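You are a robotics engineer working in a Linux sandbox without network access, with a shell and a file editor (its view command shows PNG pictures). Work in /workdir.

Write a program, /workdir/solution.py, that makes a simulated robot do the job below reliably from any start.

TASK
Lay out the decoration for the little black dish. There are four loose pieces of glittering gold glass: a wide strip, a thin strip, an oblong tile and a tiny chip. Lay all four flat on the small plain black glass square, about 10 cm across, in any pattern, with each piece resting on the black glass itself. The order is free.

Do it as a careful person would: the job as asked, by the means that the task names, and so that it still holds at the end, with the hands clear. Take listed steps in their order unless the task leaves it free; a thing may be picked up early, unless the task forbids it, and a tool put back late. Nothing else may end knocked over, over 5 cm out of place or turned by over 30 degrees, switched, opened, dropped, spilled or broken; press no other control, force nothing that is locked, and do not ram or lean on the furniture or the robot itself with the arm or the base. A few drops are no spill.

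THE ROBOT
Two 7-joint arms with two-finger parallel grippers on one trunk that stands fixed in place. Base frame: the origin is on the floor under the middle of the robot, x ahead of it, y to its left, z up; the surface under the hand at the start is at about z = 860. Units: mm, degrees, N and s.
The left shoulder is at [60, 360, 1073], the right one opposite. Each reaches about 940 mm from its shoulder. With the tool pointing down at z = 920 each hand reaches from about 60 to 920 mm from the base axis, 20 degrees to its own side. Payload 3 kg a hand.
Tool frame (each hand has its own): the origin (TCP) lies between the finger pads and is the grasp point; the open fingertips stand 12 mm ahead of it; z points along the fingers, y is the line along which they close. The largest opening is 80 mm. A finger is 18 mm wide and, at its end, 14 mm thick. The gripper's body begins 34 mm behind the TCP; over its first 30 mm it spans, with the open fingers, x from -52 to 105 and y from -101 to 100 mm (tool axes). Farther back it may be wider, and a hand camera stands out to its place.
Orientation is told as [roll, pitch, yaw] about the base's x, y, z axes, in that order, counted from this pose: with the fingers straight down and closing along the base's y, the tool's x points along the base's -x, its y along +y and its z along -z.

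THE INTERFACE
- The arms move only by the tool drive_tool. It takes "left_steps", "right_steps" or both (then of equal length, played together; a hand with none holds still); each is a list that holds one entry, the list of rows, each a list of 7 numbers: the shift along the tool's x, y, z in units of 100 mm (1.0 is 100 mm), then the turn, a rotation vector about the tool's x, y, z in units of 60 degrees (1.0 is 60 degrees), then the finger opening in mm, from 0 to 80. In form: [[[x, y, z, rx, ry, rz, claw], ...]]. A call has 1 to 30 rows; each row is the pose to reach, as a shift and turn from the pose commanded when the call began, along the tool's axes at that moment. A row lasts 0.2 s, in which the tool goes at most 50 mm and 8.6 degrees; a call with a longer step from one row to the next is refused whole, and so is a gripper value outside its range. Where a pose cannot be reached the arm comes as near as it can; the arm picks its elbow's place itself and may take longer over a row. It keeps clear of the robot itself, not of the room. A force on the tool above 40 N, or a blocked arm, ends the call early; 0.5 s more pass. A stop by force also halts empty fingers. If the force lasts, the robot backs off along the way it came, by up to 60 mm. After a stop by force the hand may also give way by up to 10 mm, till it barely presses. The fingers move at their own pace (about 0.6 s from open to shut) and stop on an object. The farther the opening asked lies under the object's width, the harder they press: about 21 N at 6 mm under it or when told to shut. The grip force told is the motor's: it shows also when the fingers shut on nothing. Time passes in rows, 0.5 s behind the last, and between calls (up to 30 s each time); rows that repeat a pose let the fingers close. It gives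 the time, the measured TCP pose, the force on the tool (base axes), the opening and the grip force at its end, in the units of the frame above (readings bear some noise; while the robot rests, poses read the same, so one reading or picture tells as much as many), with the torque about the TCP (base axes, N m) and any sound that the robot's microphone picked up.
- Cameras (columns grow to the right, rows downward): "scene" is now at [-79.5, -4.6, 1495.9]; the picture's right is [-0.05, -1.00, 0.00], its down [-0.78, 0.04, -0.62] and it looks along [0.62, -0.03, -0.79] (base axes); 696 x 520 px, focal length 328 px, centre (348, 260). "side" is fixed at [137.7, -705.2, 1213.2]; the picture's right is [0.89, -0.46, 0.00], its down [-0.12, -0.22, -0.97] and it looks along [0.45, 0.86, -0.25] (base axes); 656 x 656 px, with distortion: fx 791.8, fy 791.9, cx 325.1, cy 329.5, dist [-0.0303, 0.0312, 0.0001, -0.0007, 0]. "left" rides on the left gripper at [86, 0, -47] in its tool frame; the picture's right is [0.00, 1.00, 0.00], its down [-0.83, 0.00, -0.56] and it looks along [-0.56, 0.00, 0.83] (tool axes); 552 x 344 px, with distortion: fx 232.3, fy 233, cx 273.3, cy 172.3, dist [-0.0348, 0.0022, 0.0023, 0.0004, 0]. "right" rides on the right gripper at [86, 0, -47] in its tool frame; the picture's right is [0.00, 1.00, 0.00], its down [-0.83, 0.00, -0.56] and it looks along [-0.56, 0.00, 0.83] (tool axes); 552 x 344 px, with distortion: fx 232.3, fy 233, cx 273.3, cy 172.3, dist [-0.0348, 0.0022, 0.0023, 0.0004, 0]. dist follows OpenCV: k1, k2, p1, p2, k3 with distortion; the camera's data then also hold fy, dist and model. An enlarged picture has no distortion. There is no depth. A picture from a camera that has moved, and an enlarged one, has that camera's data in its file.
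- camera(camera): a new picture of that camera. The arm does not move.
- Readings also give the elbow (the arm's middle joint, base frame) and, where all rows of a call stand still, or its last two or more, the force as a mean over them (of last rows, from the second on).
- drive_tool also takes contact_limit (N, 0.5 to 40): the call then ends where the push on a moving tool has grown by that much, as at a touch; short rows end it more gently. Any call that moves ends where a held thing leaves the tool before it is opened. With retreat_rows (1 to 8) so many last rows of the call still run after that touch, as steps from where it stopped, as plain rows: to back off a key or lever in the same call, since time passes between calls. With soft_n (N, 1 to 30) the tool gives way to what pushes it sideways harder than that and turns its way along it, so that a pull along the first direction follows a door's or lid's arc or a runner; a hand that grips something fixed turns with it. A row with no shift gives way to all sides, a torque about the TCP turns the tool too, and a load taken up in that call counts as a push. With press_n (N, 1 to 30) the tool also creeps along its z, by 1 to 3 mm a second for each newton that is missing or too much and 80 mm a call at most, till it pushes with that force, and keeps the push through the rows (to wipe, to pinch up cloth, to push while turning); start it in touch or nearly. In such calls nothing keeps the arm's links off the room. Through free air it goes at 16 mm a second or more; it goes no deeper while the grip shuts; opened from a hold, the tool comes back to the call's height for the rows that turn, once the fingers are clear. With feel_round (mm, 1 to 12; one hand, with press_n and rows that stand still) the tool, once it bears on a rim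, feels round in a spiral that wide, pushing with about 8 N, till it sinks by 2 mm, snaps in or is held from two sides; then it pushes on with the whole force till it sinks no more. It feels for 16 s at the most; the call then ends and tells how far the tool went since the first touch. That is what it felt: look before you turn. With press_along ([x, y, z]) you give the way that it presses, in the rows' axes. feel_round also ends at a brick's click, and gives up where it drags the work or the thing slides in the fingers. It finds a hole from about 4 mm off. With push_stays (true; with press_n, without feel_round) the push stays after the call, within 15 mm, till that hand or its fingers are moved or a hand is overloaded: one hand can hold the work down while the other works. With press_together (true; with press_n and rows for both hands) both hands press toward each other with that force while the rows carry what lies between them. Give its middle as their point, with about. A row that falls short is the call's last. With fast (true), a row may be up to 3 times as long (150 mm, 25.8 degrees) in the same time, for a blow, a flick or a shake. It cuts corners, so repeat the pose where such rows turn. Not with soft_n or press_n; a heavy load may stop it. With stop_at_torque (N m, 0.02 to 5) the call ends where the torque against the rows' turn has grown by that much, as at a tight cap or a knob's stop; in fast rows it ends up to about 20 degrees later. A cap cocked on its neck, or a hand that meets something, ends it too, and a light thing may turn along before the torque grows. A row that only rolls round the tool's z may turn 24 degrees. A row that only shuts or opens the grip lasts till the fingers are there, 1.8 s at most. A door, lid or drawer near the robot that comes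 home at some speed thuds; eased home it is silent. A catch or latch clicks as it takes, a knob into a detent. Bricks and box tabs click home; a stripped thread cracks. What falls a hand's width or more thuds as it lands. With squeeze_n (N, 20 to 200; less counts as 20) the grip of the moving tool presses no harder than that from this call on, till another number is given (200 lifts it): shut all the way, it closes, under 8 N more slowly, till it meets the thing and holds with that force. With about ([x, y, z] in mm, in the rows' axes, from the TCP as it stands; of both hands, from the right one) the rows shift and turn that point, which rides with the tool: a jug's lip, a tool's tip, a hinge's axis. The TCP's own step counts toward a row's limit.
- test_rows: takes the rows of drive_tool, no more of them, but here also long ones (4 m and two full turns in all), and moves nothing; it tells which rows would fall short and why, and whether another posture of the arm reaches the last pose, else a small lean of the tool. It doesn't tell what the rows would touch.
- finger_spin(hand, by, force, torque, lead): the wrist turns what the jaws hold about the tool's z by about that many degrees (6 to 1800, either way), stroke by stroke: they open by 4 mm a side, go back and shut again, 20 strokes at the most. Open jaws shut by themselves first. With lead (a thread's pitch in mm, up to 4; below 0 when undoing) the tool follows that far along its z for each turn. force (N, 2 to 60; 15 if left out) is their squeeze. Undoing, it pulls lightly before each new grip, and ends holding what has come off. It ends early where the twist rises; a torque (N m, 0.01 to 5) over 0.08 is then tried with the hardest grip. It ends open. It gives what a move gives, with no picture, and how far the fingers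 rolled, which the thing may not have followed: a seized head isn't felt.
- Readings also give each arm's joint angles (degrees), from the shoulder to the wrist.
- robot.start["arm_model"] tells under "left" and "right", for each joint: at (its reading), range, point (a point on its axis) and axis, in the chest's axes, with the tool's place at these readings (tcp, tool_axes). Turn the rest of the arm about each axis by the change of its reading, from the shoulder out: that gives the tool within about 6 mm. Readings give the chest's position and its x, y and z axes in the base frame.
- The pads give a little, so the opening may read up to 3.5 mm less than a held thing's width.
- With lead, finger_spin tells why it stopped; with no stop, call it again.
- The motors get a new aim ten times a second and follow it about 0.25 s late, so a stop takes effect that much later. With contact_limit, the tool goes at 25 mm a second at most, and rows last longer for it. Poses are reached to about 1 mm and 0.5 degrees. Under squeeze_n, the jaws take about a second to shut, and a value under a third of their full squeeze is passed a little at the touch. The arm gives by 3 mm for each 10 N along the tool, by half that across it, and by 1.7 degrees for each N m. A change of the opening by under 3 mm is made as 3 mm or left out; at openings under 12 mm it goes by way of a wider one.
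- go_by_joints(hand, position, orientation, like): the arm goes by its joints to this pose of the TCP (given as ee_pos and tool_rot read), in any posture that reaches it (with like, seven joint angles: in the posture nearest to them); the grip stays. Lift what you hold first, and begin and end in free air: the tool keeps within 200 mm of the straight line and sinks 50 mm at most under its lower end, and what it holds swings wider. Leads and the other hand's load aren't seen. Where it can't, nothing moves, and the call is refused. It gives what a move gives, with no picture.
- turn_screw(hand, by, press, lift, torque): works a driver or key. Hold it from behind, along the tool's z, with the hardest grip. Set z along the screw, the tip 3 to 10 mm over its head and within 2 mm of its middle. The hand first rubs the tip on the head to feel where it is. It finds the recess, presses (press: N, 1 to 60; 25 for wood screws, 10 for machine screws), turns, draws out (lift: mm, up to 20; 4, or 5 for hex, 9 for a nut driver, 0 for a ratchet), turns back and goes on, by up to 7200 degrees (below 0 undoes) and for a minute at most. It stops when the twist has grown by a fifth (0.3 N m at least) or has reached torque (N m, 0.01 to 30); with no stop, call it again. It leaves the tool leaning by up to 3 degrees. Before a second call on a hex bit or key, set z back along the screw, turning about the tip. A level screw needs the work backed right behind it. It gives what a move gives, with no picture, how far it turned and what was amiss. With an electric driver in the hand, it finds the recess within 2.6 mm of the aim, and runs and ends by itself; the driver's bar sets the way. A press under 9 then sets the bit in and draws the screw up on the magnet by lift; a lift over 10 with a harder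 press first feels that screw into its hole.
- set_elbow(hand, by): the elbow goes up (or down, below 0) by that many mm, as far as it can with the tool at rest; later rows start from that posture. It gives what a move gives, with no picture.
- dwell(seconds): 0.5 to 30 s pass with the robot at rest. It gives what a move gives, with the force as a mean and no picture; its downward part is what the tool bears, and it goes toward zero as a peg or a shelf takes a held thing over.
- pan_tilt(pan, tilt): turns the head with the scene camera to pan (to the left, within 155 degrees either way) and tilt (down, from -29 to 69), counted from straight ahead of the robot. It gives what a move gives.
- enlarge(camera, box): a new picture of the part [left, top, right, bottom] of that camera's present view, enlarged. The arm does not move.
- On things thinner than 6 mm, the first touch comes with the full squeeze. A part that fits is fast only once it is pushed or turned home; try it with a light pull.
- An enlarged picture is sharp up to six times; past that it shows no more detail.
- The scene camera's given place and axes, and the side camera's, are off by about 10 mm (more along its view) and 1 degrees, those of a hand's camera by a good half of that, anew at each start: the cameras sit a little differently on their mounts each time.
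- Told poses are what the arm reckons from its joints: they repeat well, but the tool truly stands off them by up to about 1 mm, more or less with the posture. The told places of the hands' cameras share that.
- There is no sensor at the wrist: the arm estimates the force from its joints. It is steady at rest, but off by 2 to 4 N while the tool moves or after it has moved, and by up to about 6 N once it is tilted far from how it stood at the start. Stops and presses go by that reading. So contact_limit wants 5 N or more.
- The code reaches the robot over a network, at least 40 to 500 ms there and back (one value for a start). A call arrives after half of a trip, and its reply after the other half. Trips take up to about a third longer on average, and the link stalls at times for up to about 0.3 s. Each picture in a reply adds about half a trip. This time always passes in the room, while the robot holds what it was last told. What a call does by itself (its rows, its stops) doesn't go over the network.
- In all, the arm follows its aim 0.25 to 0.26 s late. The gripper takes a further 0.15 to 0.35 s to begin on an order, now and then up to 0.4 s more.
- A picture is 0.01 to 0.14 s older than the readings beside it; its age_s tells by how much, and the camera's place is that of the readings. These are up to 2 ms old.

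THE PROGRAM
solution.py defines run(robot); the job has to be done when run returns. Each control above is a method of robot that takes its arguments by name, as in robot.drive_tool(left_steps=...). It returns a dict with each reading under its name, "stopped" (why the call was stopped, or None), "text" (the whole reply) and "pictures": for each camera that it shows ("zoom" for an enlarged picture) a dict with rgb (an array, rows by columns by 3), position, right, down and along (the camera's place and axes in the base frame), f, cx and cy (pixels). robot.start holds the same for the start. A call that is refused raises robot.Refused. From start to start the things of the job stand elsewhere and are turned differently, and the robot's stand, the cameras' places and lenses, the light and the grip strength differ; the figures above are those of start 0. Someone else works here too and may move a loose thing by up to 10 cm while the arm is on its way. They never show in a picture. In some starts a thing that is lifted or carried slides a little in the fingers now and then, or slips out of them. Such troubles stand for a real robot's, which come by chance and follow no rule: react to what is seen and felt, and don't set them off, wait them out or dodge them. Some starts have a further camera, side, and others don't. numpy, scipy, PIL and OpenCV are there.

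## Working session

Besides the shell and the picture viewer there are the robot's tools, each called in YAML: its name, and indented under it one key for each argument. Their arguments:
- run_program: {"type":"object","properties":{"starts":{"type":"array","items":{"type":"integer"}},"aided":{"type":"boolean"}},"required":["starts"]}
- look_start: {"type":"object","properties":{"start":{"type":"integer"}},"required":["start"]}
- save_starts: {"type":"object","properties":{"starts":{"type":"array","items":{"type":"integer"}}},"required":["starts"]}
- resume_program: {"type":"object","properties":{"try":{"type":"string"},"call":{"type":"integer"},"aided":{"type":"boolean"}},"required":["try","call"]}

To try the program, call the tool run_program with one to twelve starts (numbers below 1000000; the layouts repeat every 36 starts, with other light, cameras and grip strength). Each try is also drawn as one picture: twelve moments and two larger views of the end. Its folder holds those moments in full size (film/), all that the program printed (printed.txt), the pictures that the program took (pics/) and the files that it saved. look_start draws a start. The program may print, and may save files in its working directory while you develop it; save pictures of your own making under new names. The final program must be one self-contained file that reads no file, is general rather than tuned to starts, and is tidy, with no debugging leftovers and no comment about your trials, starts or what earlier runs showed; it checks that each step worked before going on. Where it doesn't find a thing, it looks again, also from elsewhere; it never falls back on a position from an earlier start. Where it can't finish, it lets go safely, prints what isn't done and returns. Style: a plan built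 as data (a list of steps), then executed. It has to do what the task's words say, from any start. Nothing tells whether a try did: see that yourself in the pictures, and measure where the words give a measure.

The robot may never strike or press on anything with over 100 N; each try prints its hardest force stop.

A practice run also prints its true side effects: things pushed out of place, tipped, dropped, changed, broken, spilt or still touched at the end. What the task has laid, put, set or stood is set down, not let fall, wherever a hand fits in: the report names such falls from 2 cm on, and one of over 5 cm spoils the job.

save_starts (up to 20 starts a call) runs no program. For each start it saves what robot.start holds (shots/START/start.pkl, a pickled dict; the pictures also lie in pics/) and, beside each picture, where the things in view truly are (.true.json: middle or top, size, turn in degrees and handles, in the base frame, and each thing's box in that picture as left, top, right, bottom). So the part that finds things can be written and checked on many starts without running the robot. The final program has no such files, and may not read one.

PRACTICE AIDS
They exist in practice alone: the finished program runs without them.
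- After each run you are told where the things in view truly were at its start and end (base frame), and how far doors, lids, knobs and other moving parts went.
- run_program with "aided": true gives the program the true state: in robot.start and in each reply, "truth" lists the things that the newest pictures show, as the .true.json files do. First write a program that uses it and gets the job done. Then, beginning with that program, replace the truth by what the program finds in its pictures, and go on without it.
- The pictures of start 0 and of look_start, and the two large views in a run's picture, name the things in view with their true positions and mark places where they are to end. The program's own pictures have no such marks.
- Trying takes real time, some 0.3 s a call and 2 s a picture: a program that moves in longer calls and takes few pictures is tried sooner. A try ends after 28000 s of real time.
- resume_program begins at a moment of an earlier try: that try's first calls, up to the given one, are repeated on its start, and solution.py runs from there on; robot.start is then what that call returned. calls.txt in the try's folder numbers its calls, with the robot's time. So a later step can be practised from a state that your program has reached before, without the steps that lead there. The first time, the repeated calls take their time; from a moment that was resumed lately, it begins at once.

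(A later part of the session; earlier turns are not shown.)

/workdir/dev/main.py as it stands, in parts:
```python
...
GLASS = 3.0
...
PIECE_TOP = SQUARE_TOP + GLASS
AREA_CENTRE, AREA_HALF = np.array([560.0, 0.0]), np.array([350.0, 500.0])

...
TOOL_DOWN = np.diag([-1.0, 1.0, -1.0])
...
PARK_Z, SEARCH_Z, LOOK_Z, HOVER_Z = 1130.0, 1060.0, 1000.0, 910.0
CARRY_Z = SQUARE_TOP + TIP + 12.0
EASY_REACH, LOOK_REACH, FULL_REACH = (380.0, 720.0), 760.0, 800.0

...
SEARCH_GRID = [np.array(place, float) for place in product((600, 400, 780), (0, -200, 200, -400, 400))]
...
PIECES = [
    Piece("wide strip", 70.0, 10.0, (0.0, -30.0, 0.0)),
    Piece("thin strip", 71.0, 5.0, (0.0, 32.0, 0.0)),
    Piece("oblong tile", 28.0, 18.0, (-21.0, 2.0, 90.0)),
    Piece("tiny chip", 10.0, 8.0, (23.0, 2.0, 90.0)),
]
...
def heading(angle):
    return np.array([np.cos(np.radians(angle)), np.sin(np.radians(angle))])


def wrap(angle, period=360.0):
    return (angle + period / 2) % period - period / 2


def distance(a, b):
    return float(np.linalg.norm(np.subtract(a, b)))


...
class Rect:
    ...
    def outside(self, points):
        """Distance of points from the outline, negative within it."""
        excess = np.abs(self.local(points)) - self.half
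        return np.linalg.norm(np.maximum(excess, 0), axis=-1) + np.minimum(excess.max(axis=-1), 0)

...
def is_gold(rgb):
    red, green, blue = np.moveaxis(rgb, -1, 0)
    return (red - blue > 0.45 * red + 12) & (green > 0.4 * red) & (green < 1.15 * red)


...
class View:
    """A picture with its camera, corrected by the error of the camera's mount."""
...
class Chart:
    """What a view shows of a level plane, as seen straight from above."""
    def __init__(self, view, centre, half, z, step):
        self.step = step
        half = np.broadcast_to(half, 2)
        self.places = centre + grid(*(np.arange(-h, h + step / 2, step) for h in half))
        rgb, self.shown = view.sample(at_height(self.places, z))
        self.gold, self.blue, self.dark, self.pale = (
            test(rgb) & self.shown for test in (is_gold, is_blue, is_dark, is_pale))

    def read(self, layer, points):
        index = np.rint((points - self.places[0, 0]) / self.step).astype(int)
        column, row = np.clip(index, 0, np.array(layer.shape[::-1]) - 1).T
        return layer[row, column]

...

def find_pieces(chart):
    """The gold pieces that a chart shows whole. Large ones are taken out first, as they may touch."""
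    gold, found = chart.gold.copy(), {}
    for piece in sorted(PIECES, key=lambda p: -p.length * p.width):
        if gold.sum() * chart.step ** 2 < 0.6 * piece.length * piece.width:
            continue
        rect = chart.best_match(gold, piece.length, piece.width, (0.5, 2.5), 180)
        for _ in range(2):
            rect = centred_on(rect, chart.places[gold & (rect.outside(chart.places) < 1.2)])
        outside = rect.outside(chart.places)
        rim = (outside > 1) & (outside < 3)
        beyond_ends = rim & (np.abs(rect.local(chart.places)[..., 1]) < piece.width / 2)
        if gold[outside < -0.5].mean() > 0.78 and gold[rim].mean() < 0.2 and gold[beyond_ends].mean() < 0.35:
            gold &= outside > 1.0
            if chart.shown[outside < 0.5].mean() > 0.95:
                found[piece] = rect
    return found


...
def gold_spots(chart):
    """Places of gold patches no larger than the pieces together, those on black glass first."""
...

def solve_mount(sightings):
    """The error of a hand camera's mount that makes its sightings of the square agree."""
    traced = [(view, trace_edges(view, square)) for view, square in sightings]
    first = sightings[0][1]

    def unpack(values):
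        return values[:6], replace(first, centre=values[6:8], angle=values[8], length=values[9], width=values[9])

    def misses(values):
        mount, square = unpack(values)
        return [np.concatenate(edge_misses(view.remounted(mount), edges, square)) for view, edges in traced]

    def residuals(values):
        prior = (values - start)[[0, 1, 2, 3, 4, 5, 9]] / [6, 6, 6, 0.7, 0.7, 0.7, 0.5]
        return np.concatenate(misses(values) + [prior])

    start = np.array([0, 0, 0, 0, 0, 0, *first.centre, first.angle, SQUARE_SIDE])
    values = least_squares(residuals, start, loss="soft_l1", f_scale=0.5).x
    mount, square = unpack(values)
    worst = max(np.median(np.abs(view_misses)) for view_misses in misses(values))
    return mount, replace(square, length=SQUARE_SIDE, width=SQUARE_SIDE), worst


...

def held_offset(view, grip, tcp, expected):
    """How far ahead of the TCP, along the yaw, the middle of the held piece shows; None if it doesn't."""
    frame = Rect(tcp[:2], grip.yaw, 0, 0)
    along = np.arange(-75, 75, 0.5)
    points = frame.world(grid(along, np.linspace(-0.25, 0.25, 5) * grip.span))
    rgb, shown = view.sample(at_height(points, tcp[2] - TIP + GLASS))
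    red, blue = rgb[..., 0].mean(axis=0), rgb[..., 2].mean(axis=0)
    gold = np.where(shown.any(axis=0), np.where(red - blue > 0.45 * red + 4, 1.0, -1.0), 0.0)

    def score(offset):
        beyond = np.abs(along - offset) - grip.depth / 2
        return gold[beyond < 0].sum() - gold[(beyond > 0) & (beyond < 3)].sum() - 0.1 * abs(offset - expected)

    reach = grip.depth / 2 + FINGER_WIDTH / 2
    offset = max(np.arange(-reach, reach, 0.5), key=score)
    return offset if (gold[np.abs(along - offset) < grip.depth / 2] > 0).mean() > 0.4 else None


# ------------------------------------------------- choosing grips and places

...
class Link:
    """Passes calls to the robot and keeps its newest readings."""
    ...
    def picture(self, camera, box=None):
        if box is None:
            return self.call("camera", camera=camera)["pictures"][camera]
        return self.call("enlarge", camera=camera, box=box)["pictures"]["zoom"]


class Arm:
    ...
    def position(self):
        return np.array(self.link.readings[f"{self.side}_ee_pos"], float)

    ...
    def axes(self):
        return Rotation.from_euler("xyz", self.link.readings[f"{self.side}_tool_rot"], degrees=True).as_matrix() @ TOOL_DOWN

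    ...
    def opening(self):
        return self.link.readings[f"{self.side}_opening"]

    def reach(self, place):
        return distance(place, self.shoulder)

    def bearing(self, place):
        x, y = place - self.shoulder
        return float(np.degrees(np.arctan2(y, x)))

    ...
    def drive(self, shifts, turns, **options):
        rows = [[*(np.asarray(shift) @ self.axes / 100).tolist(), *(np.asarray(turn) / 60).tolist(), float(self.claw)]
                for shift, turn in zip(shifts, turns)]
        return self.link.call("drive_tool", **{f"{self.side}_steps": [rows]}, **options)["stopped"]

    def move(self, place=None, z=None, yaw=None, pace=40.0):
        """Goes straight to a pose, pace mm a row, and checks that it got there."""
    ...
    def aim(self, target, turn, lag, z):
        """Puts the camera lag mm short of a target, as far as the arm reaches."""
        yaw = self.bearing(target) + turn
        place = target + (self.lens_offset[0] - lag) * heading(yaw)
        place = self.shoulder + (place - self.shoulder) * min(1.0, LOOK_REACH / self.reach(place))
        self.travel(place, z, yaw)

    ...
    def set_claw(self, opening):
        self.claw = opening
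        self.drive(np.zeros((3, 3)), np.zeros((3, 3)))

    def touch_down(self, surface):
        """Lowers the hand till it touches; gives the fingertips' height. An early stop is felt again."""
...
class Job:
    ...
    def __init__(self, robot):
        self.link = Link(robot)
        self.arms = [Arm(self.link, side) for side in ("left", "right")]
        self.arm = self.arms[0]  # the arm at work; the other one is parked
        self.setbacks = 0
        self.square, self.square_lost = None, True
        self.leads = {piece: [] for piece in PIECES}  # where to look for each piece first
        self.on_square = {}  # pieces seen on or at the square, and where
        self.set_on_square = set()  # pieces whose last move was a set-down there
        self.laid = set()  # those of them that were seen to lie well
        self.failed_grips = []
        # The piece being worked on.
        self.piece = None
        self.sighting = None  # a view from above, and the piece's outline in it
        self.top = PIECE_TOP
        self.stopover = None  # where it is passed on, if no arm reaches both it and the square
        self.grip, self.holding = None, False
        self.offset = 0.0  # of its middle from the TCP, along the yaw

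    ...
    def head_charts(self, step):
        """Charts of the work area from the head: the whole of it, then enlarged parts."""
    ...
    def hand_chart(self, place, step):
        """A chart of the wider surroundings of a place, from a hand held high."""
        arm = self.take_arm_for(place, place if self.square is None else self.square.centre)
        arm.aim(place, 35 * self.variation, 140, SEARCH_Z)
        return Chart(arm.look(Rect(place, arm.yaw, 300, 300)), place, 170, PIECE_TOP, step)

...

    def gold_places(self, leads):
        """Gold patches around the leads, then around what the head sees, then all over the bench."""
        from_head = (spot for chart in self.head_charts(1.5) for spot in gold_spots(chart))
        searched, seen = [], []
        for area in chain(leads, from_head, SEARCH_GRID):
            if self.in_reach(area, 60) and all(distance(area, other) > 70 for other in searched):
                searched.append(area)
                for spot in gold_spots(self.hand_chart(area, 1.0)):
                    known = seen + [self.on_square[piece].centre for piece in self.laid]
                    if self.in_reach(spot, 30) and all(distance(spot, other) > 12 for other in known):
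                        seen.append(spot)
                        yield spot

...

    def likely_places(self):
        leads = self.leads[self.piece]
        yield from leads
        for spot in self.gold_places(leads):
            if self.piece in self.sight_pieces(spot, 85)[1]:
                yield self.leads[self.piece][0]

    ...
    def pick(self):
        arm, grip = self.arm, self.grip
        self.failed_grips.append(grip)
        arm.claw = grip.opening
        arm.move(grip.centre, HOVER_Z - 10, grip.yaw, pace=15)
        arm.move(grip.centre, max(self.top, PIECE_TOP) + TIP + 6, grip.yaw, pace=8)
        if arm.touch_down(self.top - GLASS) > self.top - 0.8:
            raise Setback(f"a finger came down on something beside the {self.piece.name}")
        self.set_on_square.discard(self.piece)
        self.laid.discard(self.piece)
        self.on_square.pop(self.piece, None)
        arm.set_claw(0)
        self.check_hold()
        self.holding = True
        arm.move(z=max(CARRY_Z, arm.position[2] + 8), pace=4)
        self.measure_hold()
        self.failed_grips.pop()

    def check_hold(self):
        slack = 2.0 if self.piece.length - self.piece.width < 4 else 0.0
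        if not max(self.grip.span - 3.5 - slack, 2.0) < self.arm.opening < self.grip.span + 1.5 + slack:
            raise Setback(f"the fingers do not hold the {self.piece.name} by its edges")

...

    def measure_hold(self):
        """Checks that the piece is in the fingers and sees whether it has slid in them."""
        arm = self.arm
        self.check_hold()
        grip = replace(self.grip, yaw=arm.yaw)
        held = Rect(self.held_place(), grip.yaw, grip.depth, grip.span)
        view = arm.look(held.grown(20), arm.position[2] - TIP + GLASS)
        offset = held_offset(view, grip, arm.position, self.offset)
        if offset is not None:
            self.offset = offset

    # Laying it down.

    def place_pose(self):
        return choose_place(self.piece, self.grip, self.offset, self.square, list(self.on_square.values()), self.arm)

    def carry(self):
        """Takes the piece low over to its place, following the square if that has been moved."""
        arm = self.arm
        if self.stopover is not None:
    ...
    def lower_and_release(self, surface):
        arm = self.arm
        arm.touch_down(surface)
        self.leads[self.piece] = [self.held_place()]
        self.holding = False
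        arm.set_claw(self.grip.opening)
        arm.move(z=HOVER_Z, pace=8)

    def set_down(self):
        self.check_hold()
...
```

View /workdir/view/thin9.png

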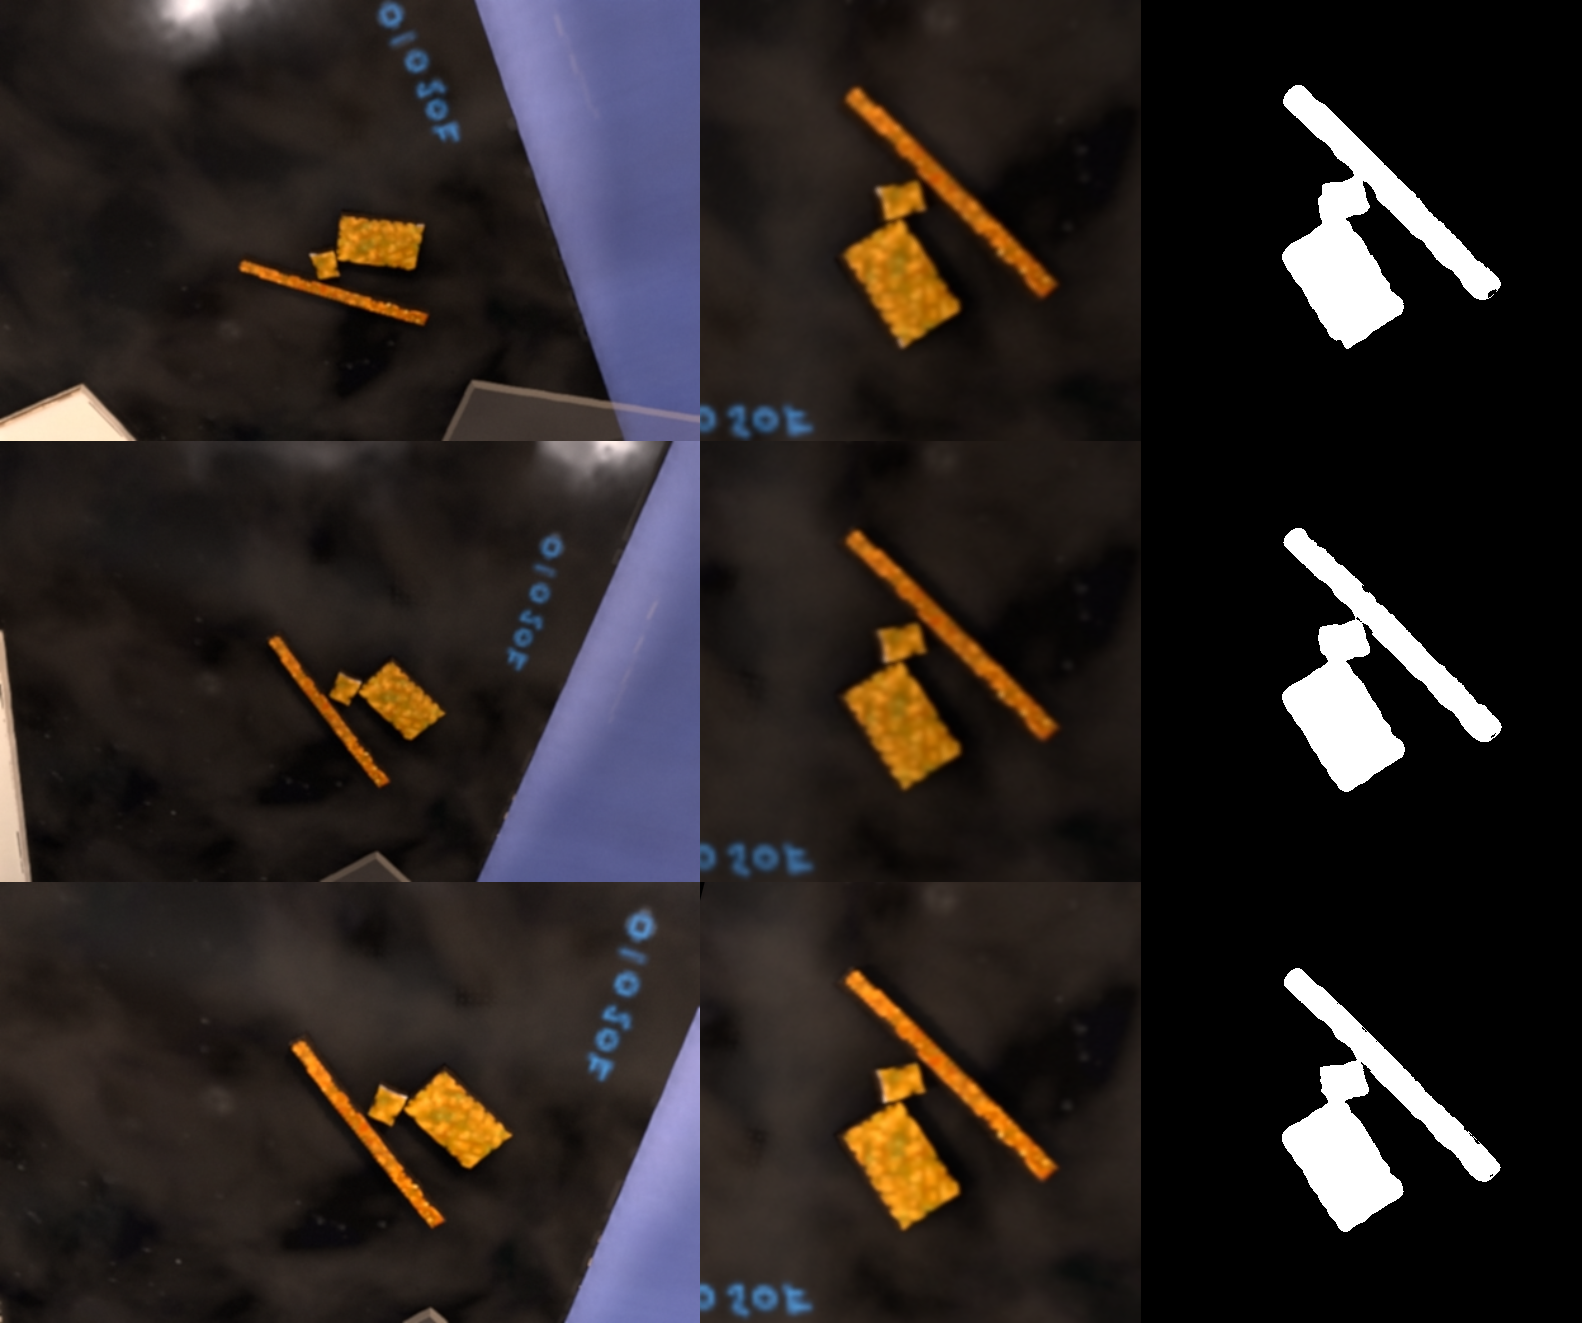

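```bash
cd /workdir && grep -h -A3 "TOUCH" runs/005_start0/printed.txt | cut -c1-200 | head -60; grep -h -B1 -A4 "TRUTH.*square" runs/005_start0/printed.txt | cut -c1-200
```

```text
  31 t=45.6 right [647.5, -142.7, 875.3] [0.3, 0.0, 57.1] op=19.6 F=[0.1, 0.1, 0.3] TOUCH stopped in row 13 (right hand): felt's line, as far along as 
  32 t=47.2 right [647.5, -142.7, 875.3] [0.3, 0.0, 57.1] op=8.6 F=[0.7, -0.6, 0.3]  
  33 t=48.7 right [647.5, -142.2, 887.0] [-0.1, 0.1, 57.1] op=8.5 F=[0.1, -1.4, 1.0]  
      TRUTH wide dichroic glass strip ([647.0, -143.0, 876.0], 57.0, 1)
--
  39 t=56.6 right [370.8, 93.9, 875.2] [-0.2, -0.1, 51.9] op=8.5 F=[0.7, -1.3, 1.8] TOUCH stopped in row 9 (right hand): felt's line, as far along as t
      TRUTH wide dichroic glass strip ([370.0, 93.0, 865.0], 52.0, 1)
  40 t=58.2 right [370.8, 93.9, 875.2] [-0.2, -0.1, 51.9] op=19.4 F=[0.7, -1.2, 1.1]  
  41 t=60.0 right [371.0, 93.7, 910.1] [-0.3, -0.1, 51.9] op=19.4 F=[1.5, -1.1, 0.8]  
--
  52 t=75.3 right [656.5, -3.4, 875.2] [0.0, -0.1, 45.1] op=14.6 F=[0.4, -2.0, 1.6] TOUCH stopped in row 13 (right hand): felt's line, as far along as 
  53 t=77.0 right [656.5, -3.4, 875.3] [-0.3, 0.2, 45.1] op=4.0 F=[-0.3, -1.3, 0.9]  
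  54 t=78.4 right [656.4, -3.6, 886.8] [0.0, -0.1, 45.1] op=4.0 F=[1.6, -1.2, 0.0]  
      TRUTH thin dichroic glass strip ([675.0, 15.0, 876.0], 45.0, 0)
--
  60 t=86.5 right [305.3, 110.5, 875.2] [-0.1, -0.1, 51.5] op=4.0 F=[1.3, -1.4, 0.2] TOUCH stopped in row 10 (right hand): felt's line, as far along as 
      TRUTH thin dichroic glass strip ([322.0, 131.0, 865.0], 51.0, 0)
  61 t=88.0 right [305.3, 110.5, 875.3] [-0.1, -0.1, 51.5] op=14.8 F=[1.4, -1.3, 0.1]  
      TRUTH wide dichroic glass strip ([368.0, 94.0, 864.0], 51.0, 0)
--
  73 t=105.3 right [663.2, 39.2, 875.2] [0.0, -0.1, 58.3] op=27.9 F=[1.1, -1.5, 1.6] TOUCH stopped in row 12 (right hand): felt's line, as far along as 
  74 t=106.9 right [663.2, 39.2, 875.3] [0.0, -0.1, 58.3] op=16.7 F=[1.6, -1.3, 1.7]  
      TRUTH dichroic glass tile ([662.0, 37.0, 865.0], -120.0, 0)
  75 t=108.3 right [663.0, 39.1, 887.1] [0.0, -0.1, 58.3] op=16.7 F=[1.3, -0.6, -1.3]  
--
  81 t=116.3 right [328.6, 99.3, 875.3] [0.0, 0.1, 140.8] op=16.7 F=[0.6, -1.4, 1.6] TOUCH stopped in row 11 (right hand): felt's line, as far along as 
      TRUTH dichroic glass tile ([330.0, 98.0, 865.0], -38.0, 0)
  82 t=118.0 right [328.6, 99.4, 875.3] [0.0, 0.1, 140.8] op=27.7 F=[0.4, -1.1, 1.3]  
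  83 t=119.8 right [328.4, 99.0, 909.9] [0.0, 0.1, 140.8] op=27.7 F=[1.5, -0.3, 0.8]  
--
  94 t=137.2 right [662.1, 17.5, 875.3] [0.0, -0.2, -15.2] op=17.6 F=[0.9, -1.2, 0.7] TOUCH stopped in row 13 (right hand): felt's line, as far along as 
  95 t=138.8 right [662.1, 17.5, 875.3] [0.0, -0.3, -15.2] op=7.0 F=[0.9, -0.9, 0.6]  
  96 t=140.3 right [662.3, 17.6, 887.0] [-0.2, 0.2, -15.2] op=7.0 F=[1.1, 0.4, -0.4]  
      TRUTH small dichroic glass chip ([663.0, 17.0, 877.0], 164.0, 1)
--
  105 t=151.3 right [363.3, 126.4, 875.3] [0.1, 0.0, 141.2] op=7.0 F=[0.3, -0.5, 0.5] TOUCH stopped in row 11 (right hand): felt's line, as far along as 
      TRUTH small dichroic glass chip ([363.0, 127.0, 865.0], -40.0, 1)
  106 t=152.9 right [363.3, 126.4, 875.3] [0.1, 0.0, 141.2] op=18.2 F=[0.2, -0.5, 0.2]  
  107 t=154.7 right [363.1, 125.9, 909.8] [0.1, 0.0, 141.2] op=18.2 F=[-0.2, 0.4, -0.8]  
      TRUTH wide dichroic glass strip ([368.0, 94.0, 864.0], 51.0, 0)
      TRUTH black glass square ([344.0, 112.0, 861.0], 51.0, 0)
      TRUTH thin dichroic glass strip ([319.0, 133.0, 864.0], 51.0, 0)
  62 t=89.8 right [305.3, 110.3, 909.9] [0.2, 0.1, 51.5] op=14.9 F=[0.8, 0.1, -0.6]  
  63 t=91.2 right [305.1, 110.8, 969.8] [0.2, 0.1, 51.5] op=14.9 F=[-0.4, -1.3, 0.3]  
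  64 t=92.4 right [353.2, 120.9, 970.2] [-0.1, 0.0, 58.9] op=14.9 F=[-0.3, -1.3, 0.3]  
```

```bash
cd /workdir && python3 - <<'E'
import json,glob,collections
import numpy as np
D=collections.defaultdict(list)
for s in range(36):
    seen={}
    for f in glob.glob(f'shots/{s}/pics/*.true.json')+glob.glob(f'shots/{s}/*.true.json'):
        t=json.load(open(f))
        for o in (t if isinstance(t,list) else t.get('things',[])):
            seen[o['name']]=o
    for n,o in seen.items(): D[n].append(o)
for n,l in D.items():
    k='centre' if 'centre' in l[0] else 'top'
    c=np.array([o[k] for o in l if k in o]); print(n,len(l),k,c.min(0),c.max(0),l[0].get('size'))
E
```

```text
wide dichroic glass strip 36 centre [ 466. -277.  863.] [825.  54. 864.] [70.0, 10.0, 3.0]
black glass square 36 centre [ 303. -149.  861.] [601. 292. 861.] [100.0, 100.0, 3.0]
thin dichroic glass strip 36 centre [ 625. -135.  864.] [775. 115. 864.] [71.0, 5.0, 3.0]
dichroic glass tile 36 centre [ 613. -113.  864.] [763. 137. 864.] [28.0, 18.0, 3.0]
small dichroic glass chip 36 centre [ 613. -133.  864.] [763. 117. 864.] [10.0, 8.0, 3.0]
big black glass sheet 36 centre [ 614. -257.  861.] [764.  -7. 861.] [401.0, 277.0, 3.0]
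big white glass sheet 35 centre [ 726. -379.  864.] [ 876. -129.  864.] [263.0, 208.0, 3.0]
white glass square 36 centre [ 535. -585.  861.] [ 685. -335.  861.] [100.0, 100.0, 3.0]
turquoise frit jar lid 30 centre [ 800. -575.  965.] [ 950. -325.  965.] [72.0, 72.0, 16.0]
clear glass strip 36 centre [600. 345. 869.] [750. 595. 869.] [201.0, 100.0, 3.0]
turquoise frit jar 26 centre [ 800. -575.  915.] [ 950. -325.  915.] [80.0, 80.0, 110.0]
gridded cutting board 34 centre [620. 345. 864.] [770. 595. 864.] [370.0, 280.0, 8.0]
narrow glue brush 15 centre [ 875. -249.  864.] [925. -99. 864.] [178.0, 14.0, 8.0]
teaspoon 15 centre [ 705. -640.  867.] [ 855. -390.  867.] [140.0, 29.0, 14.0]
vanilla frit jar lid 10 centre [ 785. -630.  945.] [ 835. -430.  945.] [67.0, 66.0, 16.0]
clear glass square 19 centre [ 535. -655.  861.] [ 685. -455.  861.] [100.0, 100.0, 3.0]
long clear glass sheet 25 centre [809. -43. 864.] [909. 207. 864.] [254.0, 118.0, 3.0]
glass scoring wheel 21 centre [814. 270. 868.] [914. 470. 868.] [149.0, 16.0, 16.0]
marker pen 14 centre [865. 230. 869.] [965. 430. 869.] [135.0, 20.0, 18.0]
vanilla frit jar 2 centre [ 835. -630.  905.] [ 835. -530.  905.] [74.0, 74.0, 90.0]
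frit cup 1 centre [ 765. -635.  888.] [ 765. -635.  888.] [68.0, 66.0, 55.0]
kiln wash jar lid 1 centre [1000.   80.  944.] [1000.   80.  944.] [78.0, 77.0, 14.0]
wide wash brush 2 centre [ 915. -129.  864.] [965. -29. 864.] [178.0, 32.0, 8.0]
```

View /workdir/start0/pics/000_scene.png

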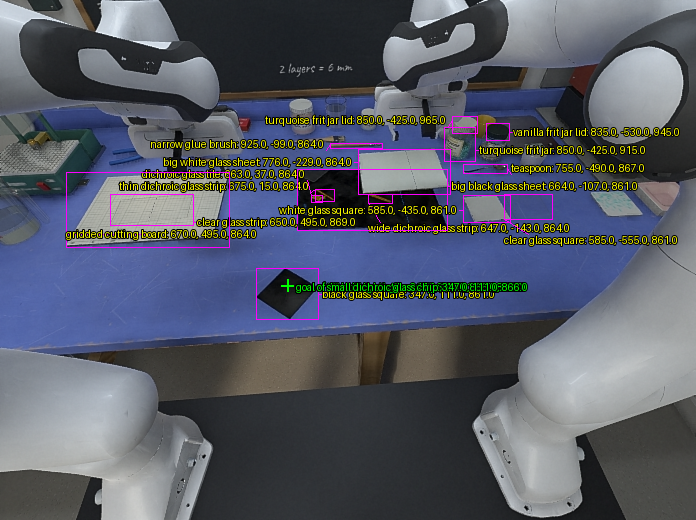

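```bash
cd /workdir && cat > dev/layouts.py <<'E'
import json,glob
import numpy as np
for s in range(36):
    seen={}
    for f in glob.glob(f'shots/{s}/pics/*.true.json')+glob.glob(f'shots/{s}/*.true.json'):
        t=json.load(open(f))
        for o in (t if isinstance(t,list) else t.get('things',[])):
            seen[o['name']]=o
    out=f'{s:2d} '
    for n in ('black glass square','wide dichroic glass strip','thin dichroic glass strip'):
        c=np.array(seen[n]['centre'][:2]); out+=f"{n[:5]} {c.astype(int)} y{seen[n]['yaw']:.0f} t{seen[n]['tilt']} L{np.hypot(*(c-[60,360])):.0f} R{np.hypot(*(c-[60,-360])):.0f} | "
    print(out)
E
python3 dev/layouts.py
```

```text
 0 black [347 111] y51 t0 L380 R552 | wide  [ 647 -143] y57 t0 L773 R626 | thin  [675  15] y45 t0 L705 R720 | 
 1 black [303  -5] y42 t0 L438 R430 | wide  [596 -73] y127 t0 L689 R608 | thin  [625 -35] y45 t0 L689 R652 | 
 2 black [323 120] y-84 t0 L356 R547 | wide  [ 563 -115] y132 t0 L692 R559 | thin  [625 -35] y45 t0 L689 R652 | 
 3 black [445 -10] y-29 t0 L534 R520 | wide  [735 -62] y37 t0 L796 R738 | thin  [675  15] y45 t0 L705 R720 | 
 4 black [326 248] y-80 t0 L289 R664 | wide  [ 553 -149] y-29 t0 L709 R536 | thin  [625 -35] y45 t0 L689 R652 | 
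 5 black [ 411 -124] y171 t0 L598 R423 | wide  [ 592 -136] y153 t0 L727 R577 | thin  [675 -85] y45 t0 L759 R674 | 
 6 black [601 151] y-90 t0 L580 R744 | wide  [673 -59] y133 t0 L743 R683 | thin  [675  15] y45 t0 L705 R720 | 
 7 black [380  16] y152 t0 L470 R494 | wide  [ 585 -277] y-7 t0 L825 R532 | thin  [675 -85] y45 t0 L759 R674 | 
 8 black [429 131] y16 t0 L434 R614 | wide  [ 551 -214] y-67 t0 L755 R512 | thin  [675 -35] y45 t0 L731 R696 | 
 9 black [465 -17] y139 t0 L553 R531 | wide  [ 676 -101] y-150 t0 L769 R668 | thin  [775  15] y45 t0 L794 R807 | 
10 black [376 -17] y-54 t0 L492 R466 | wide  [540 -45] y-39 t0 L628 R574 | thin  [625  15] y45 t0 L662 R678 | 
11 black [350  10] y-127 t0 L455 R470 | wide  [560 -78] y27 t0 L665 R574 | thin  [675  15] y45 t0 L705 R720 | 
12 black [349 -57] y29 t0 L507 R419 | wide  [572 -61] y120 t0 L663 R593 | thin  [675  15] y45 t0 L705 R720 | 
13 black [337  84] y109 t0 L391 R523 | wide  [ 663 -169] y-104 t0 L802 R633 | thin  [ 625 -135] y45 t0 L751 R608 | 
14 black [365  66] y-156 t0 L424 R524 | wide  [ 580 -144] y-20 t0 L724 R563 | thin  [625  15] y45 t0 L662 R678 | 
15 black [417 -37] y-27 t0 L534 R481 | wide  [681  54] y-81 t0 L692 R746 | thin  [675 115] y45 t0 L662 R777 | 
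16 black [379 -35] y-36 t0 L508 R455 | wide  [577 -45] y-18 t0 L657 R605 | thin  [675 -35] y45 t0 L731 R696 | 
17 black [393 292] y-134 t0 L340 R732 | wide  [ 566 -145] y-51 t0 L715 R550 | thin  [625 -35] y45 t0 L689 R652 | 
18 black [432  88] y-126 t0 L461 R582 | wide  [ 749 -168] y178 t0 L868 R715 | thin  [675 -85] y45 t0 L759 R674 | 
19 black [473  58] y119 t0 L512 R588 | wide  [544 -79] y168 t0 L653 R560 | thin  [ 625 -135] y45 t0 L751 R608 | 
20 black [418 -40] y-98 t0 L537 R480 | wide  [609 -96] y5 t0 L714 R609 | thin  [675 -85] y45 t0 L759 R674 | 
21 black [361 168] y-13 t0 L357 R608 | wide  [ 582 -256] y99 t0 L807 R532 | thin  [675 -85] y45 t0 L759 R674 | 
22 black [359 -99] y-29 t0 L548 R397 | wide  [603 -97] y63 t0 L710 R603 | thin  [675 -85] y45 t0 L759 R674 | 
23 black [ 463 -107] y104 t0 L617 R476 | wide  [690 -39] y-7 t0 L746 R707 | thin  [775  15] y45 t0 L794 R807 | 
24 black [530 158] y-124 t0 L512 R699 | wide  [ 655 -202] y-103 t0 L818 R616 | thin  [675 -35] y45 t0 L731 R696 | 
25 black [465 -83] y86 t0 L600 R491 | wide  [669  35] y-5 t0 L690 R726 | thin  [725  65] y45 t0 L727 R789 | 
26 black [312 174] y68 t0 L313 R590 | wide  [ 540 -208] y63 t0 L744 R503 | thin  [625 -35] y45 t0 L689 R652 | 
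27 black [366  23] y-129 t0 L455 R490 | wide  [516 -41] y103 t0 L607 R557 | thin  [625  15] y45 t0 L662 R678 | 
28 black [547 226] y66 t0 L505 R762 | wide  [ 739 -274] y153 t0 L929 R684 | thin  [775 -85] y45 t0 L842 R766 | 
29 black [540  87] y0 t0 L552 R656 | wide  [ 466 -169] y-54 t4 L667 R449 | thin  [ 625 -135] y45 t0 L751 R608 | 
30 black [503 173] y-143 t0 L481 R693 | wide  [764 -77] y98 t0 L829 R759 | thin  [725 -35] y45 t0 L773 R740 | 
31 black [550 121] y108 t0 L545 R687 | wide  [656 -81] y82 t0 L741 R658 | thin  [625 -35] y45 t0 L689 R652 | 
32 black [320 252] y-169 t0 L282 R665 | wide  [ 583 -130] y82 t0 L717 R571 | thin  [625 -35] y45 t0 L689 R652 | 
33 black [319 -20] y-169 t0 L460 R427 | wide  [ 715 -180] y3 t0 L849 R679 | thin  [625 -85] y45 t0 L719 R628 | 
34 black [538 152] y170 t0 L521 R700 | wide  [ 520 -137] y-38 t0 L677 R511 | thin  [625 -35] y45 t0 L689 R652 | 
35 black [ 327 -149] y3 t0 L575 R340 | wide  [ 825 -172] y-170 t3 L932 R788 | thin  [675 -85] y45 t0 L759 R674 | 
```

```bash
cd /workdir && cp dev/main.py dev/main_v1.py && python3 - <<'E'
s=open('dev/main.py').read()
def rep(a,b,n=1):
    global s
    assert s.count(a)==n,(a,s.count(a))
    s=s.replace(a,b)
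rep('''    return (red - blue > 0.45 * red + 12) & (green > 0.4 * red) & (green < 1.15 * red)
''','''    return (red - blue > 0.45 * red + 12) & (green > 0.3 * red) & (green < 1.15 * red)


def is_past_blur(rgb, step):
    """Where the colour is at least about half as warm as the warmest close by."""
    warmth = rgb[..., 0] - rgb[..., 2]
    cells = 2 * int(3 / step) + 1
    return warmth > 0.5 * cv2.dilate(cv2.GaussianBlur(warmth, (0, 0), 0.8 / step), np.ones((cells, cells)))
''')
rep('''            test(rgb) & self.shown for test in (is_gold, is_blue, is_dark, is_pale))
''','''            test(rgb) & self.shown for test in (is_gold, is_blue, is_dark, is_pale))
        self.gold &= is_past_blur(rgb, step)
''')
i=s.index('def held_offset'); j=s.index('# ------------------------------------------------- choosing grips')
s=s[:i]+s[j:]
i=s.index('    def measure_hold'); j=s.index('    # Laying it down.')
s=s[:i]+s[j:]
rep('self.measure_hold()','self.check_hold()',2)
rep("np.array([560.0, 0.0]), np.array([350.0, 500.0])","np.array([570.0, 0.0]), np.array([340.0, 500.0])")
rep("EASY_REACH, LOOK_REACH, FULL_REACH = (380.0, 720.0), 760.0, 800.0","EASY_REACH, LOOK_REACH, FULL_REACH = (380.0, 720.0), (300.0, 760.0), 800.0")
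rep("place = self.shoulder + (place - self.shoulder) * min(1.0, LOOK_REACH / self.reach(place))","place = self.shoulder + np.clip(self.reach(place), *LOOK_REACH) * heading(self.bearing(place))")
rep('''        self.on_square = {}  # pieces''','''        self.spots = []  # gold patches that the head saw and no hand has looked at yet
        self.on_square = {}  # pieces''')
i=s.index('    def gold_places'); j=s.index('    def likely_places')
s=s[:i]+'''    def head_spots(self):
        """Gold patches seen from the head: those left over from before, then new ones."""
        for spots in chain([self.spots], map(gold_spots, self.head_charts(1.5))):
            self.spots = spots
            while spots:
                yield spots.pop(0)

    def gold_places(self, leads):
        """Gold patches around the leads, then around what the head sees, then all over the bench."""
        searched, seen = [], []
        for area in chain(leads, self.head_spots(), SEARCH_GRID):
            if self.in_reach(area, 60) and all(distance(area, other) > 70 for other in searched):
                searched.append(area)
                for spot in gold_spots(self.hand_chart(area, 1.0)):
                    known = seen + [self.on_square[piece].centre for piece in self.laid]
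                    if self.in_reach(spot, 30) and all(distance(spot, other) > 12 for other in known):
                        seen.append(spot)
                        yield spot

    def in_reach(self, place, slack):
        in_area = (np.abs(place - AREA_CENTRE) < AREA_HALF - 20).all()
        return in_area and min(arm.reach(place) for arm in self.arms) < FULL_REACH + slack

'''+s[j:]
rep("if arm.touch_down(self.top - GLASS) > self.top - 0.8:","if arm.touch_down(self.top - GLASS) > max(self.top, PIECE_TOP) - 0.8:")
rep('''        self.holding = False
        arm.set_claw(self.grip.opening)
        arm.move(z=HOVER_Z, pace=8)
''','''        self.holding = False
        arm.move(z=arm.position[2] + 0.7)  # the tips must not drag the glass below as they part
        arm.set_claw(self.grip.opening)
        arm.move(z=HOVER_Z, pace=8)
''')
open('dev/main.py','w').write(s)
E
cat > dev/offline3.py <<'E'
import sys,pickle,re; sys.path.insert(0,'dev')
from main import *
import main
NAME={'wide':0,'thin':1,'dich':2,'smal':3}
for run in sys.argv[1:]:
    L=pickle.load(open(f'runs/{run}/log.pkl','rb'))['log']
    txt=open(f'runs/{run}/printed.txt').read().splitlines()
    mounts={}; last=None; jobs=[]
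    for l in txt:
        m=re.match(r"  (\d+) (enlarge|camera) \{'camera': '(\w+)'",l)
        if m: last=(int(m[1]),m[3])
        if 'solve_mount' in l: mounts[last[1]]=np.array(re.search(r'\(\[(.*?)\]',l)[1].split(),float)
        if 'find_pieces' in l:
            c=re.search(r'R\(\[(.*?)\]',l)
            if c: jobs.append((last,mounts[last[1]],np.array(c[1].split(),float)))
    for (n,cam),mount,c in jobs[:16]:
        r=L[n-1][2]; pic=list(r['pictures'].values())[0]
        d=[x[2] for x in L[:n] if x[0]=='drive_tool'][-1]
        axes=Rotation.from_euler('xyz',d[cam+'_tool_rot'],degrees=True).as_matrix()@TOOL_DOWN
        v=View(pic,mount,(np.array(d[cam+'_ee_pos']),axes,d[cam+'_opening']))
        ch=Chart(v,c,100,866,.5); f=find_pieces(ch)
        T={NAME[t['name'][:4]]:t for t in r['truth'] if 'dichroic' in t['name']}
        out=f'{run} {n} z={d[cam+"_ee_pos"][2]:.0f} '
        for p,rect in f.items():
            t=T.get(PIECES.index(p)); o=rect.outside(ch.places)
            area=(ch.gold&(o<1.5)).sum()*.25
            out+=f"| {p.name[:4]} e={(rect.centre-t['centre'][:2]).round(1) if t else None} a={wrap(rect.angle-t['yaw'],180) if t else 0:.0f} fill={ch.gold[o<-.5].mean():.2f} A={area/p.length/p.width:.2f} "
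        print(out)
E
python3 dev/offline3.py 005_start0 005_start1 005_start9
```

```text
005_start0 22 z=999 | oblo e=[-0.4  0.9] a=2 fill=0.98 A=0.93 | thin e=[0.7 1.2] a=0 fill=0.97 A=0.87 | tiny e=[-0.3  0.3] a=-1 fill=0.96 A=0.88 
005_start0 24 z=1000 | wide e=[-0.2  0.5] a=-0 fill=0.97 A=0.88 
005_start0 26 z=1000 | wide e=[-0.3  0.4] a=-0 fill=0.97 A=0.88 
005_start0 28 z=910 | wide e=[-0.3  0.7] a=-0 fill=0.97 A=0.87 
005_start0 44 z=970 | wide e=[-0.1  1.1] a=0 fill=0.96 A=0.87 
005_start0 47 z=1000 | oblo e=[-0.6  0.7] a=2 fill=0.98 A=0.92 | thin e=[0.5 1.1] a=0 fill=0.96 A=0.85 | tiny e=[-0.4  0.2] a=-1 fill=0.95 A=0.87 
005_start0 49 z=911 | thin e=[0.6 1.4] a=0 fill=0.96 A=0.83 | tiny e=[-0.5  1. ] a=5 fill=0.97 A=0.91 
005_start0 65 z=970 | wide e=[-0.3  0.9] a=0 fill=0.97 A=0.87 | thin e=[0.7 0.9] a=0 fill=0.96 A=0.87 
005_start0 68 z=999 | oblo e=[-0.4  1. ] a=1 fill=0.98 A=0.92 | tiny e=[-0.3  0.5] a=-1 fill=0.97 A=0.86 
005_start0 70 z=910 | oblo e=[-0.3  0.9] a=1 fill=0.97 A=0.91 | tiny e=[-0.3  0.4] a=-1 fill=0.96 A=0.90 
005_start0 86 z=969 | wide e=[-0.3  0.5] a=0 fill=0.97 A=0.87 | oblo e=[-0.4  0.7] a=-0 fill=0.98 A=0.92 | thin e=[0.7 0.7] a=0 fill=0.97 A=0.87 
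005_start0 89 z=1000 | tiny e=[-0.6  0.6] a=-1 fill=0.98 A=0.88 
005_start0 91 z=910 | tiny e=[-0.2  0.8] a=-1 fill=0.98 A=0.88 
005_start0 110 z=970 | wide e=[-0.3  1.1] a=0 fill=0.97 A=0.87 | oblo e=[-0.3  0.2] a=-1 fill=0.98 A=0.91 | thin e=[0.8 1.2] a=0 fill=0.97 A=0.87 | tiny e=[-0.8  0.9] a=1 fill=0.98 A=0.89 
005_start1 37 z=998 | wide e=[-0.1 -0.8] a=0 fill=0.97 A=0.87 | oblo e=[-0.1 -0.3] a=1 fill=0.97 A=0.92 | thin e=[ 0.9 -0.1] a=0 fill=0.97 A=0.86 | tiny e=[-0.1 -0.7] a=2 fill=0.96 A=0.87 
005_start1 39 z=1000 | wide e=[ 0.3 -0.8] a=-0 fill=0.96 A=0.87 | oblo e=[ 0.3 -0.3] a=1 fill=0.97 A=0.92 | thin e=[ 1.4 -0. ] a=0 fill=0.96 A=0.85 | tiny e=[ 0.3 -0.8] a=-1 fill=0.96 A=0.88 
005_start1 41 z=910 | wide e=[ 0.4 -0.7] a=-0 fill=0.97 A=0.87 | oblo e=[0.4 0.2] a=1 fill=0.98 A=0.92 | thin e=[ 0.5 -0.8] a=0 fill=0.96 A=0.82 | tiny e=[ 0.5 -0.4] a=-1 fill=0.98 A=0.89 
005_start1 59 z=970 | wide e=[ 0.3 -0.8] a=-0 fill=0.98 A=0.88 
005_start1 62 z=999 | oblo e=[ 0.3 -0.5] a=1 fill=0.97 A=0.92 | thin e=[ 1.3 -0.2] a=0 fill=0.96 A=0.85 | tiny e=[ 0.3 -0.9] a=-1 fill=0.96 A=0.88 
005_start1 64 z=910 | thin e=[1.3 0.2] a=0 fill=0.96 A=0.83 
005_start1 81 z=970 | wide e=[ 0.3 -0.5] a=-0 fill=0.98 A=0.88 | thin e=[-1.3 -1.1] a=0 fill=0.96 A=0.85 
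005_start1 84 z=1000 | oblo e=[ 0.3 -0.3] a=2 fill=0.97 A=0.92 | tiny e=[ 0.3 -0.8] a=-1 fill=0.96 A=0.87 
005_start1 86 z=911 | oblo e=[ 0.2 -0.3] a=1 fill=0.98 A=0.92 | tiny e=[ 0.1 -0.8] a=-1 fill=0.96 A=0.89 
005_start1 102 z=970 | wide e=[ 0.2 -0.8] a=-0 fill=0.98 A=0.88 | oblo e=[-0.  -0.9] a=-1 fill=0.98 A=0.91 | thin e=[-1.3 -1.4] a=0 fill=0.96 A=0.85 
005_start1 105 z=1000 | tiny e=[ 0.3 -0.6] a=2 fill=0.97 A=0.86 
005_start1 107 z=910 | tiny e=[ 0.6 -0.1] a=2 fill=0.97 A=0.87 
005_start1 126 z=970 | wide e=[ 0.2 -0.6] a=-0 fill=0.97 A=0.88 | oblo e=[-0.  -0.7] a=-1 fill=0.98 A=0.90 | thin e=[-1.3 -1.3] a=0 fill=0.96 A=0.85 | tiny e=[-0.2 -0.6] a=6 fill=0.97 A=0.87 
005_start9 20 z=1000 | wide e=[-0.3  1. ] a=1 fill=0.97 A=0.88 
005_start9 22 z=1000 | wide e=[-0.4  0.9] a=1 fill=0.97 A=0.88 
005_start9 24 z=909 | wide e=[-0.4  1.2] a=1 fill=0.97 A=0.88 
005_start9 40 z=970 | wide e=[0.3 1.4] a=1 fill=0.98 A=0.89 
005_start9 58 z=999 | oblo e=[0.3 0.1] a=2 fill=0.99 A=0.97 | thin e=[1.3 0.3] a=-0 fill=0.99 A=0.98 | tiny e=[ 0.3 -0.3] a=2 fill=0.99 A=1.02 
005_start9 71 z=1000 | oblo e=[0.4 0.5] a=2 fill=0.99 A=0.98 | thin e=[1.5 0.9] a=-0 fill=0.98 A=0.97 | tiny e=[ 0.4 -0. ] a=2 fill=0.99 A=1.01 
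005_start9 73 z=1000 | oblo e=[0.2 0.2] a=2 fill=0.99 A=0.97 | thin e=[1.1 0.3] a=-0 fill=0.98 A=0.94 | tiny e=[ 0.2 -0.3] a=2 fill=0.99 A=0.98 
005_start9 75 z=910 | thin e=[1.5 1.7] a=-0 fill=0.98 A=0.89 | tiny e=[0.3 1.5] a=2 fill=0.99 A=1.00 
005_start9 92 z=970 | wide e=[ 0.3 -0.3] a=0 fill=0.99 A=0.95 | thin e=[-0.3  0.6] a=0 fill=0.98 A=0.91 
005_start9 95 z=1000 | oblo e=[0.  0.3] a=1 fill=0.99 A=0.95 | tiny e=[ 0.1 -0.3] a=2 fill=0.98 A=0.93 
005_start9 97 z=910 | oblo e=[0.1 0.6] a=1 fill=0.98 A=0.94 | tiny e=[0.  0.1] a=-1 fill=0.97 A=0.94 
005_start9 113 z=970 | wide e=[ 0.5 -0.2] a=0 fill=1.00 A=0.95 | oblo e=[ 0.5 -0.3] a=-1 fill=0.99 A=0.94 | thin e=[-0.2  0.7] a=0 fill=0.98 A=0.91 
005_start9 116 z=999 | tiny e=[0.4 0.2] a=2 fill=0.99 A=0.91 
005_start9 118 z=911 | tiny e=[0.5 0.3] a=2 fill=0.98 A=0.92 
005_start9 146 z=1000 | tiny e=[0.2 0.5] a=2 fill=0.98 A=0.91 
005_start9 148 z=909 | tiny e=[0.6 0.7] a=2 fill=0.98 A=0.91 
```

```bash
cd /workdir && cat > dev/recorder.py <<'E'


# ---- development recorder (not part of the final program)
_run = run
def run(robot):
    import pickle, traceback, builtins
    log=[]; state={'truth':{}}; out=open('trace.txt','w'); G=globals()
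    def tr(*a): builtins.print(*a,file=out); out.flush()
    def both(*a): builtins.print(*a); tr(*a)
    G['print']=both
    def note(reply):
        for t in reply.get('truth') or []:
            if 'dichroic' in t['name'] or 'black' in t['name'] or 'sheet' in t['name']:
                v=(t['centre'],t['yaw'],t['tilt']); old=state['truth'].get(t['name'])
                if old is None or distance(old[0],v[0])>1.5 or abs(wrap(old[1]-v[1]))>2 or abs(old[2]-v[2])>2:
                    tr('      TRUTH',t['name'],v); state['truth'][t['name']]=v
    note(robot.start)
    call=Link.call
    def logged(self,control,**a):
        r=call(self,control,**a); n=len(log)+1
        log.append((control,a,{k:v for k,v in r.items() if k!='text'}))
        if control=='drive_tool':
            h='left' if 'left_steps' in a else 'right'
            tr(f"  {n} t={r['time']} {h} {r[h+'_ee_pos']} {r[h+'_tool_rot']} op={r[h+'_opening']} F={r[h+'_force']}",'TOUCH' if 'contact_limit' in a else '',(r['stopped'] or '').replace('the force on the tool changed by as much as was asked; the commanded pose now lies on the row','felt')[:(34 if 'contact_limit' in a else 250)], '| '+str(r.get('sound') or r.get('sounds') or ''))
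        else: tr(f'  {n} {control} {a}'[:200])
        note(r); return r
    Link.call=logged
    def fmt(v):
        if isinstance(v,Rect): return f'R({v.centre.round(1)},{v.angle:.1f})'
        if isinstance(v,Grip): return f'G({v.centre.round(1)},{v.yaw:.1f},span {v.span},open {v.opening})'
        if isinstance(v,Piece): return v.name
        if isinstance(v,dict): return '{'+', '.join(f'{fmt(k)}:{fmt(x)}' for k,x in v.items())+'}'
        if isinstance(v,(list,tuple)): return '('+', '.join(fmt(x) for x in v)+')'
        if isinstance(v,np.ndarray): return str(v.round(2))
        if isinstance(v,float): return f'{v:.2f}'
        return str(v)
    def trace(name):
        f=G[name]
        def g(*a):
            r=f(*a); tr('    >',name,fmt(r))
            return r
        G[name]=g
    for name in ('find_pieces','measure_square','solve_mount','triangulate','choose_grip','choose_place','gold_spots'): trace(name)
    try: _run(robot)
    except Exception: traceback.print_exc(); raise
    finally: pickle.dump({'log':log},open('log.pkl','wb')); builtins.print('calls',len(log))
E
cat dev/main.py dev/recorder.py > solution.py && python3 -m pyflakes dev/main.py 2>/dev/null; python3 -c "import ast;ast.parse(open('solution.py').read())"
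```

```text
(no output)
```

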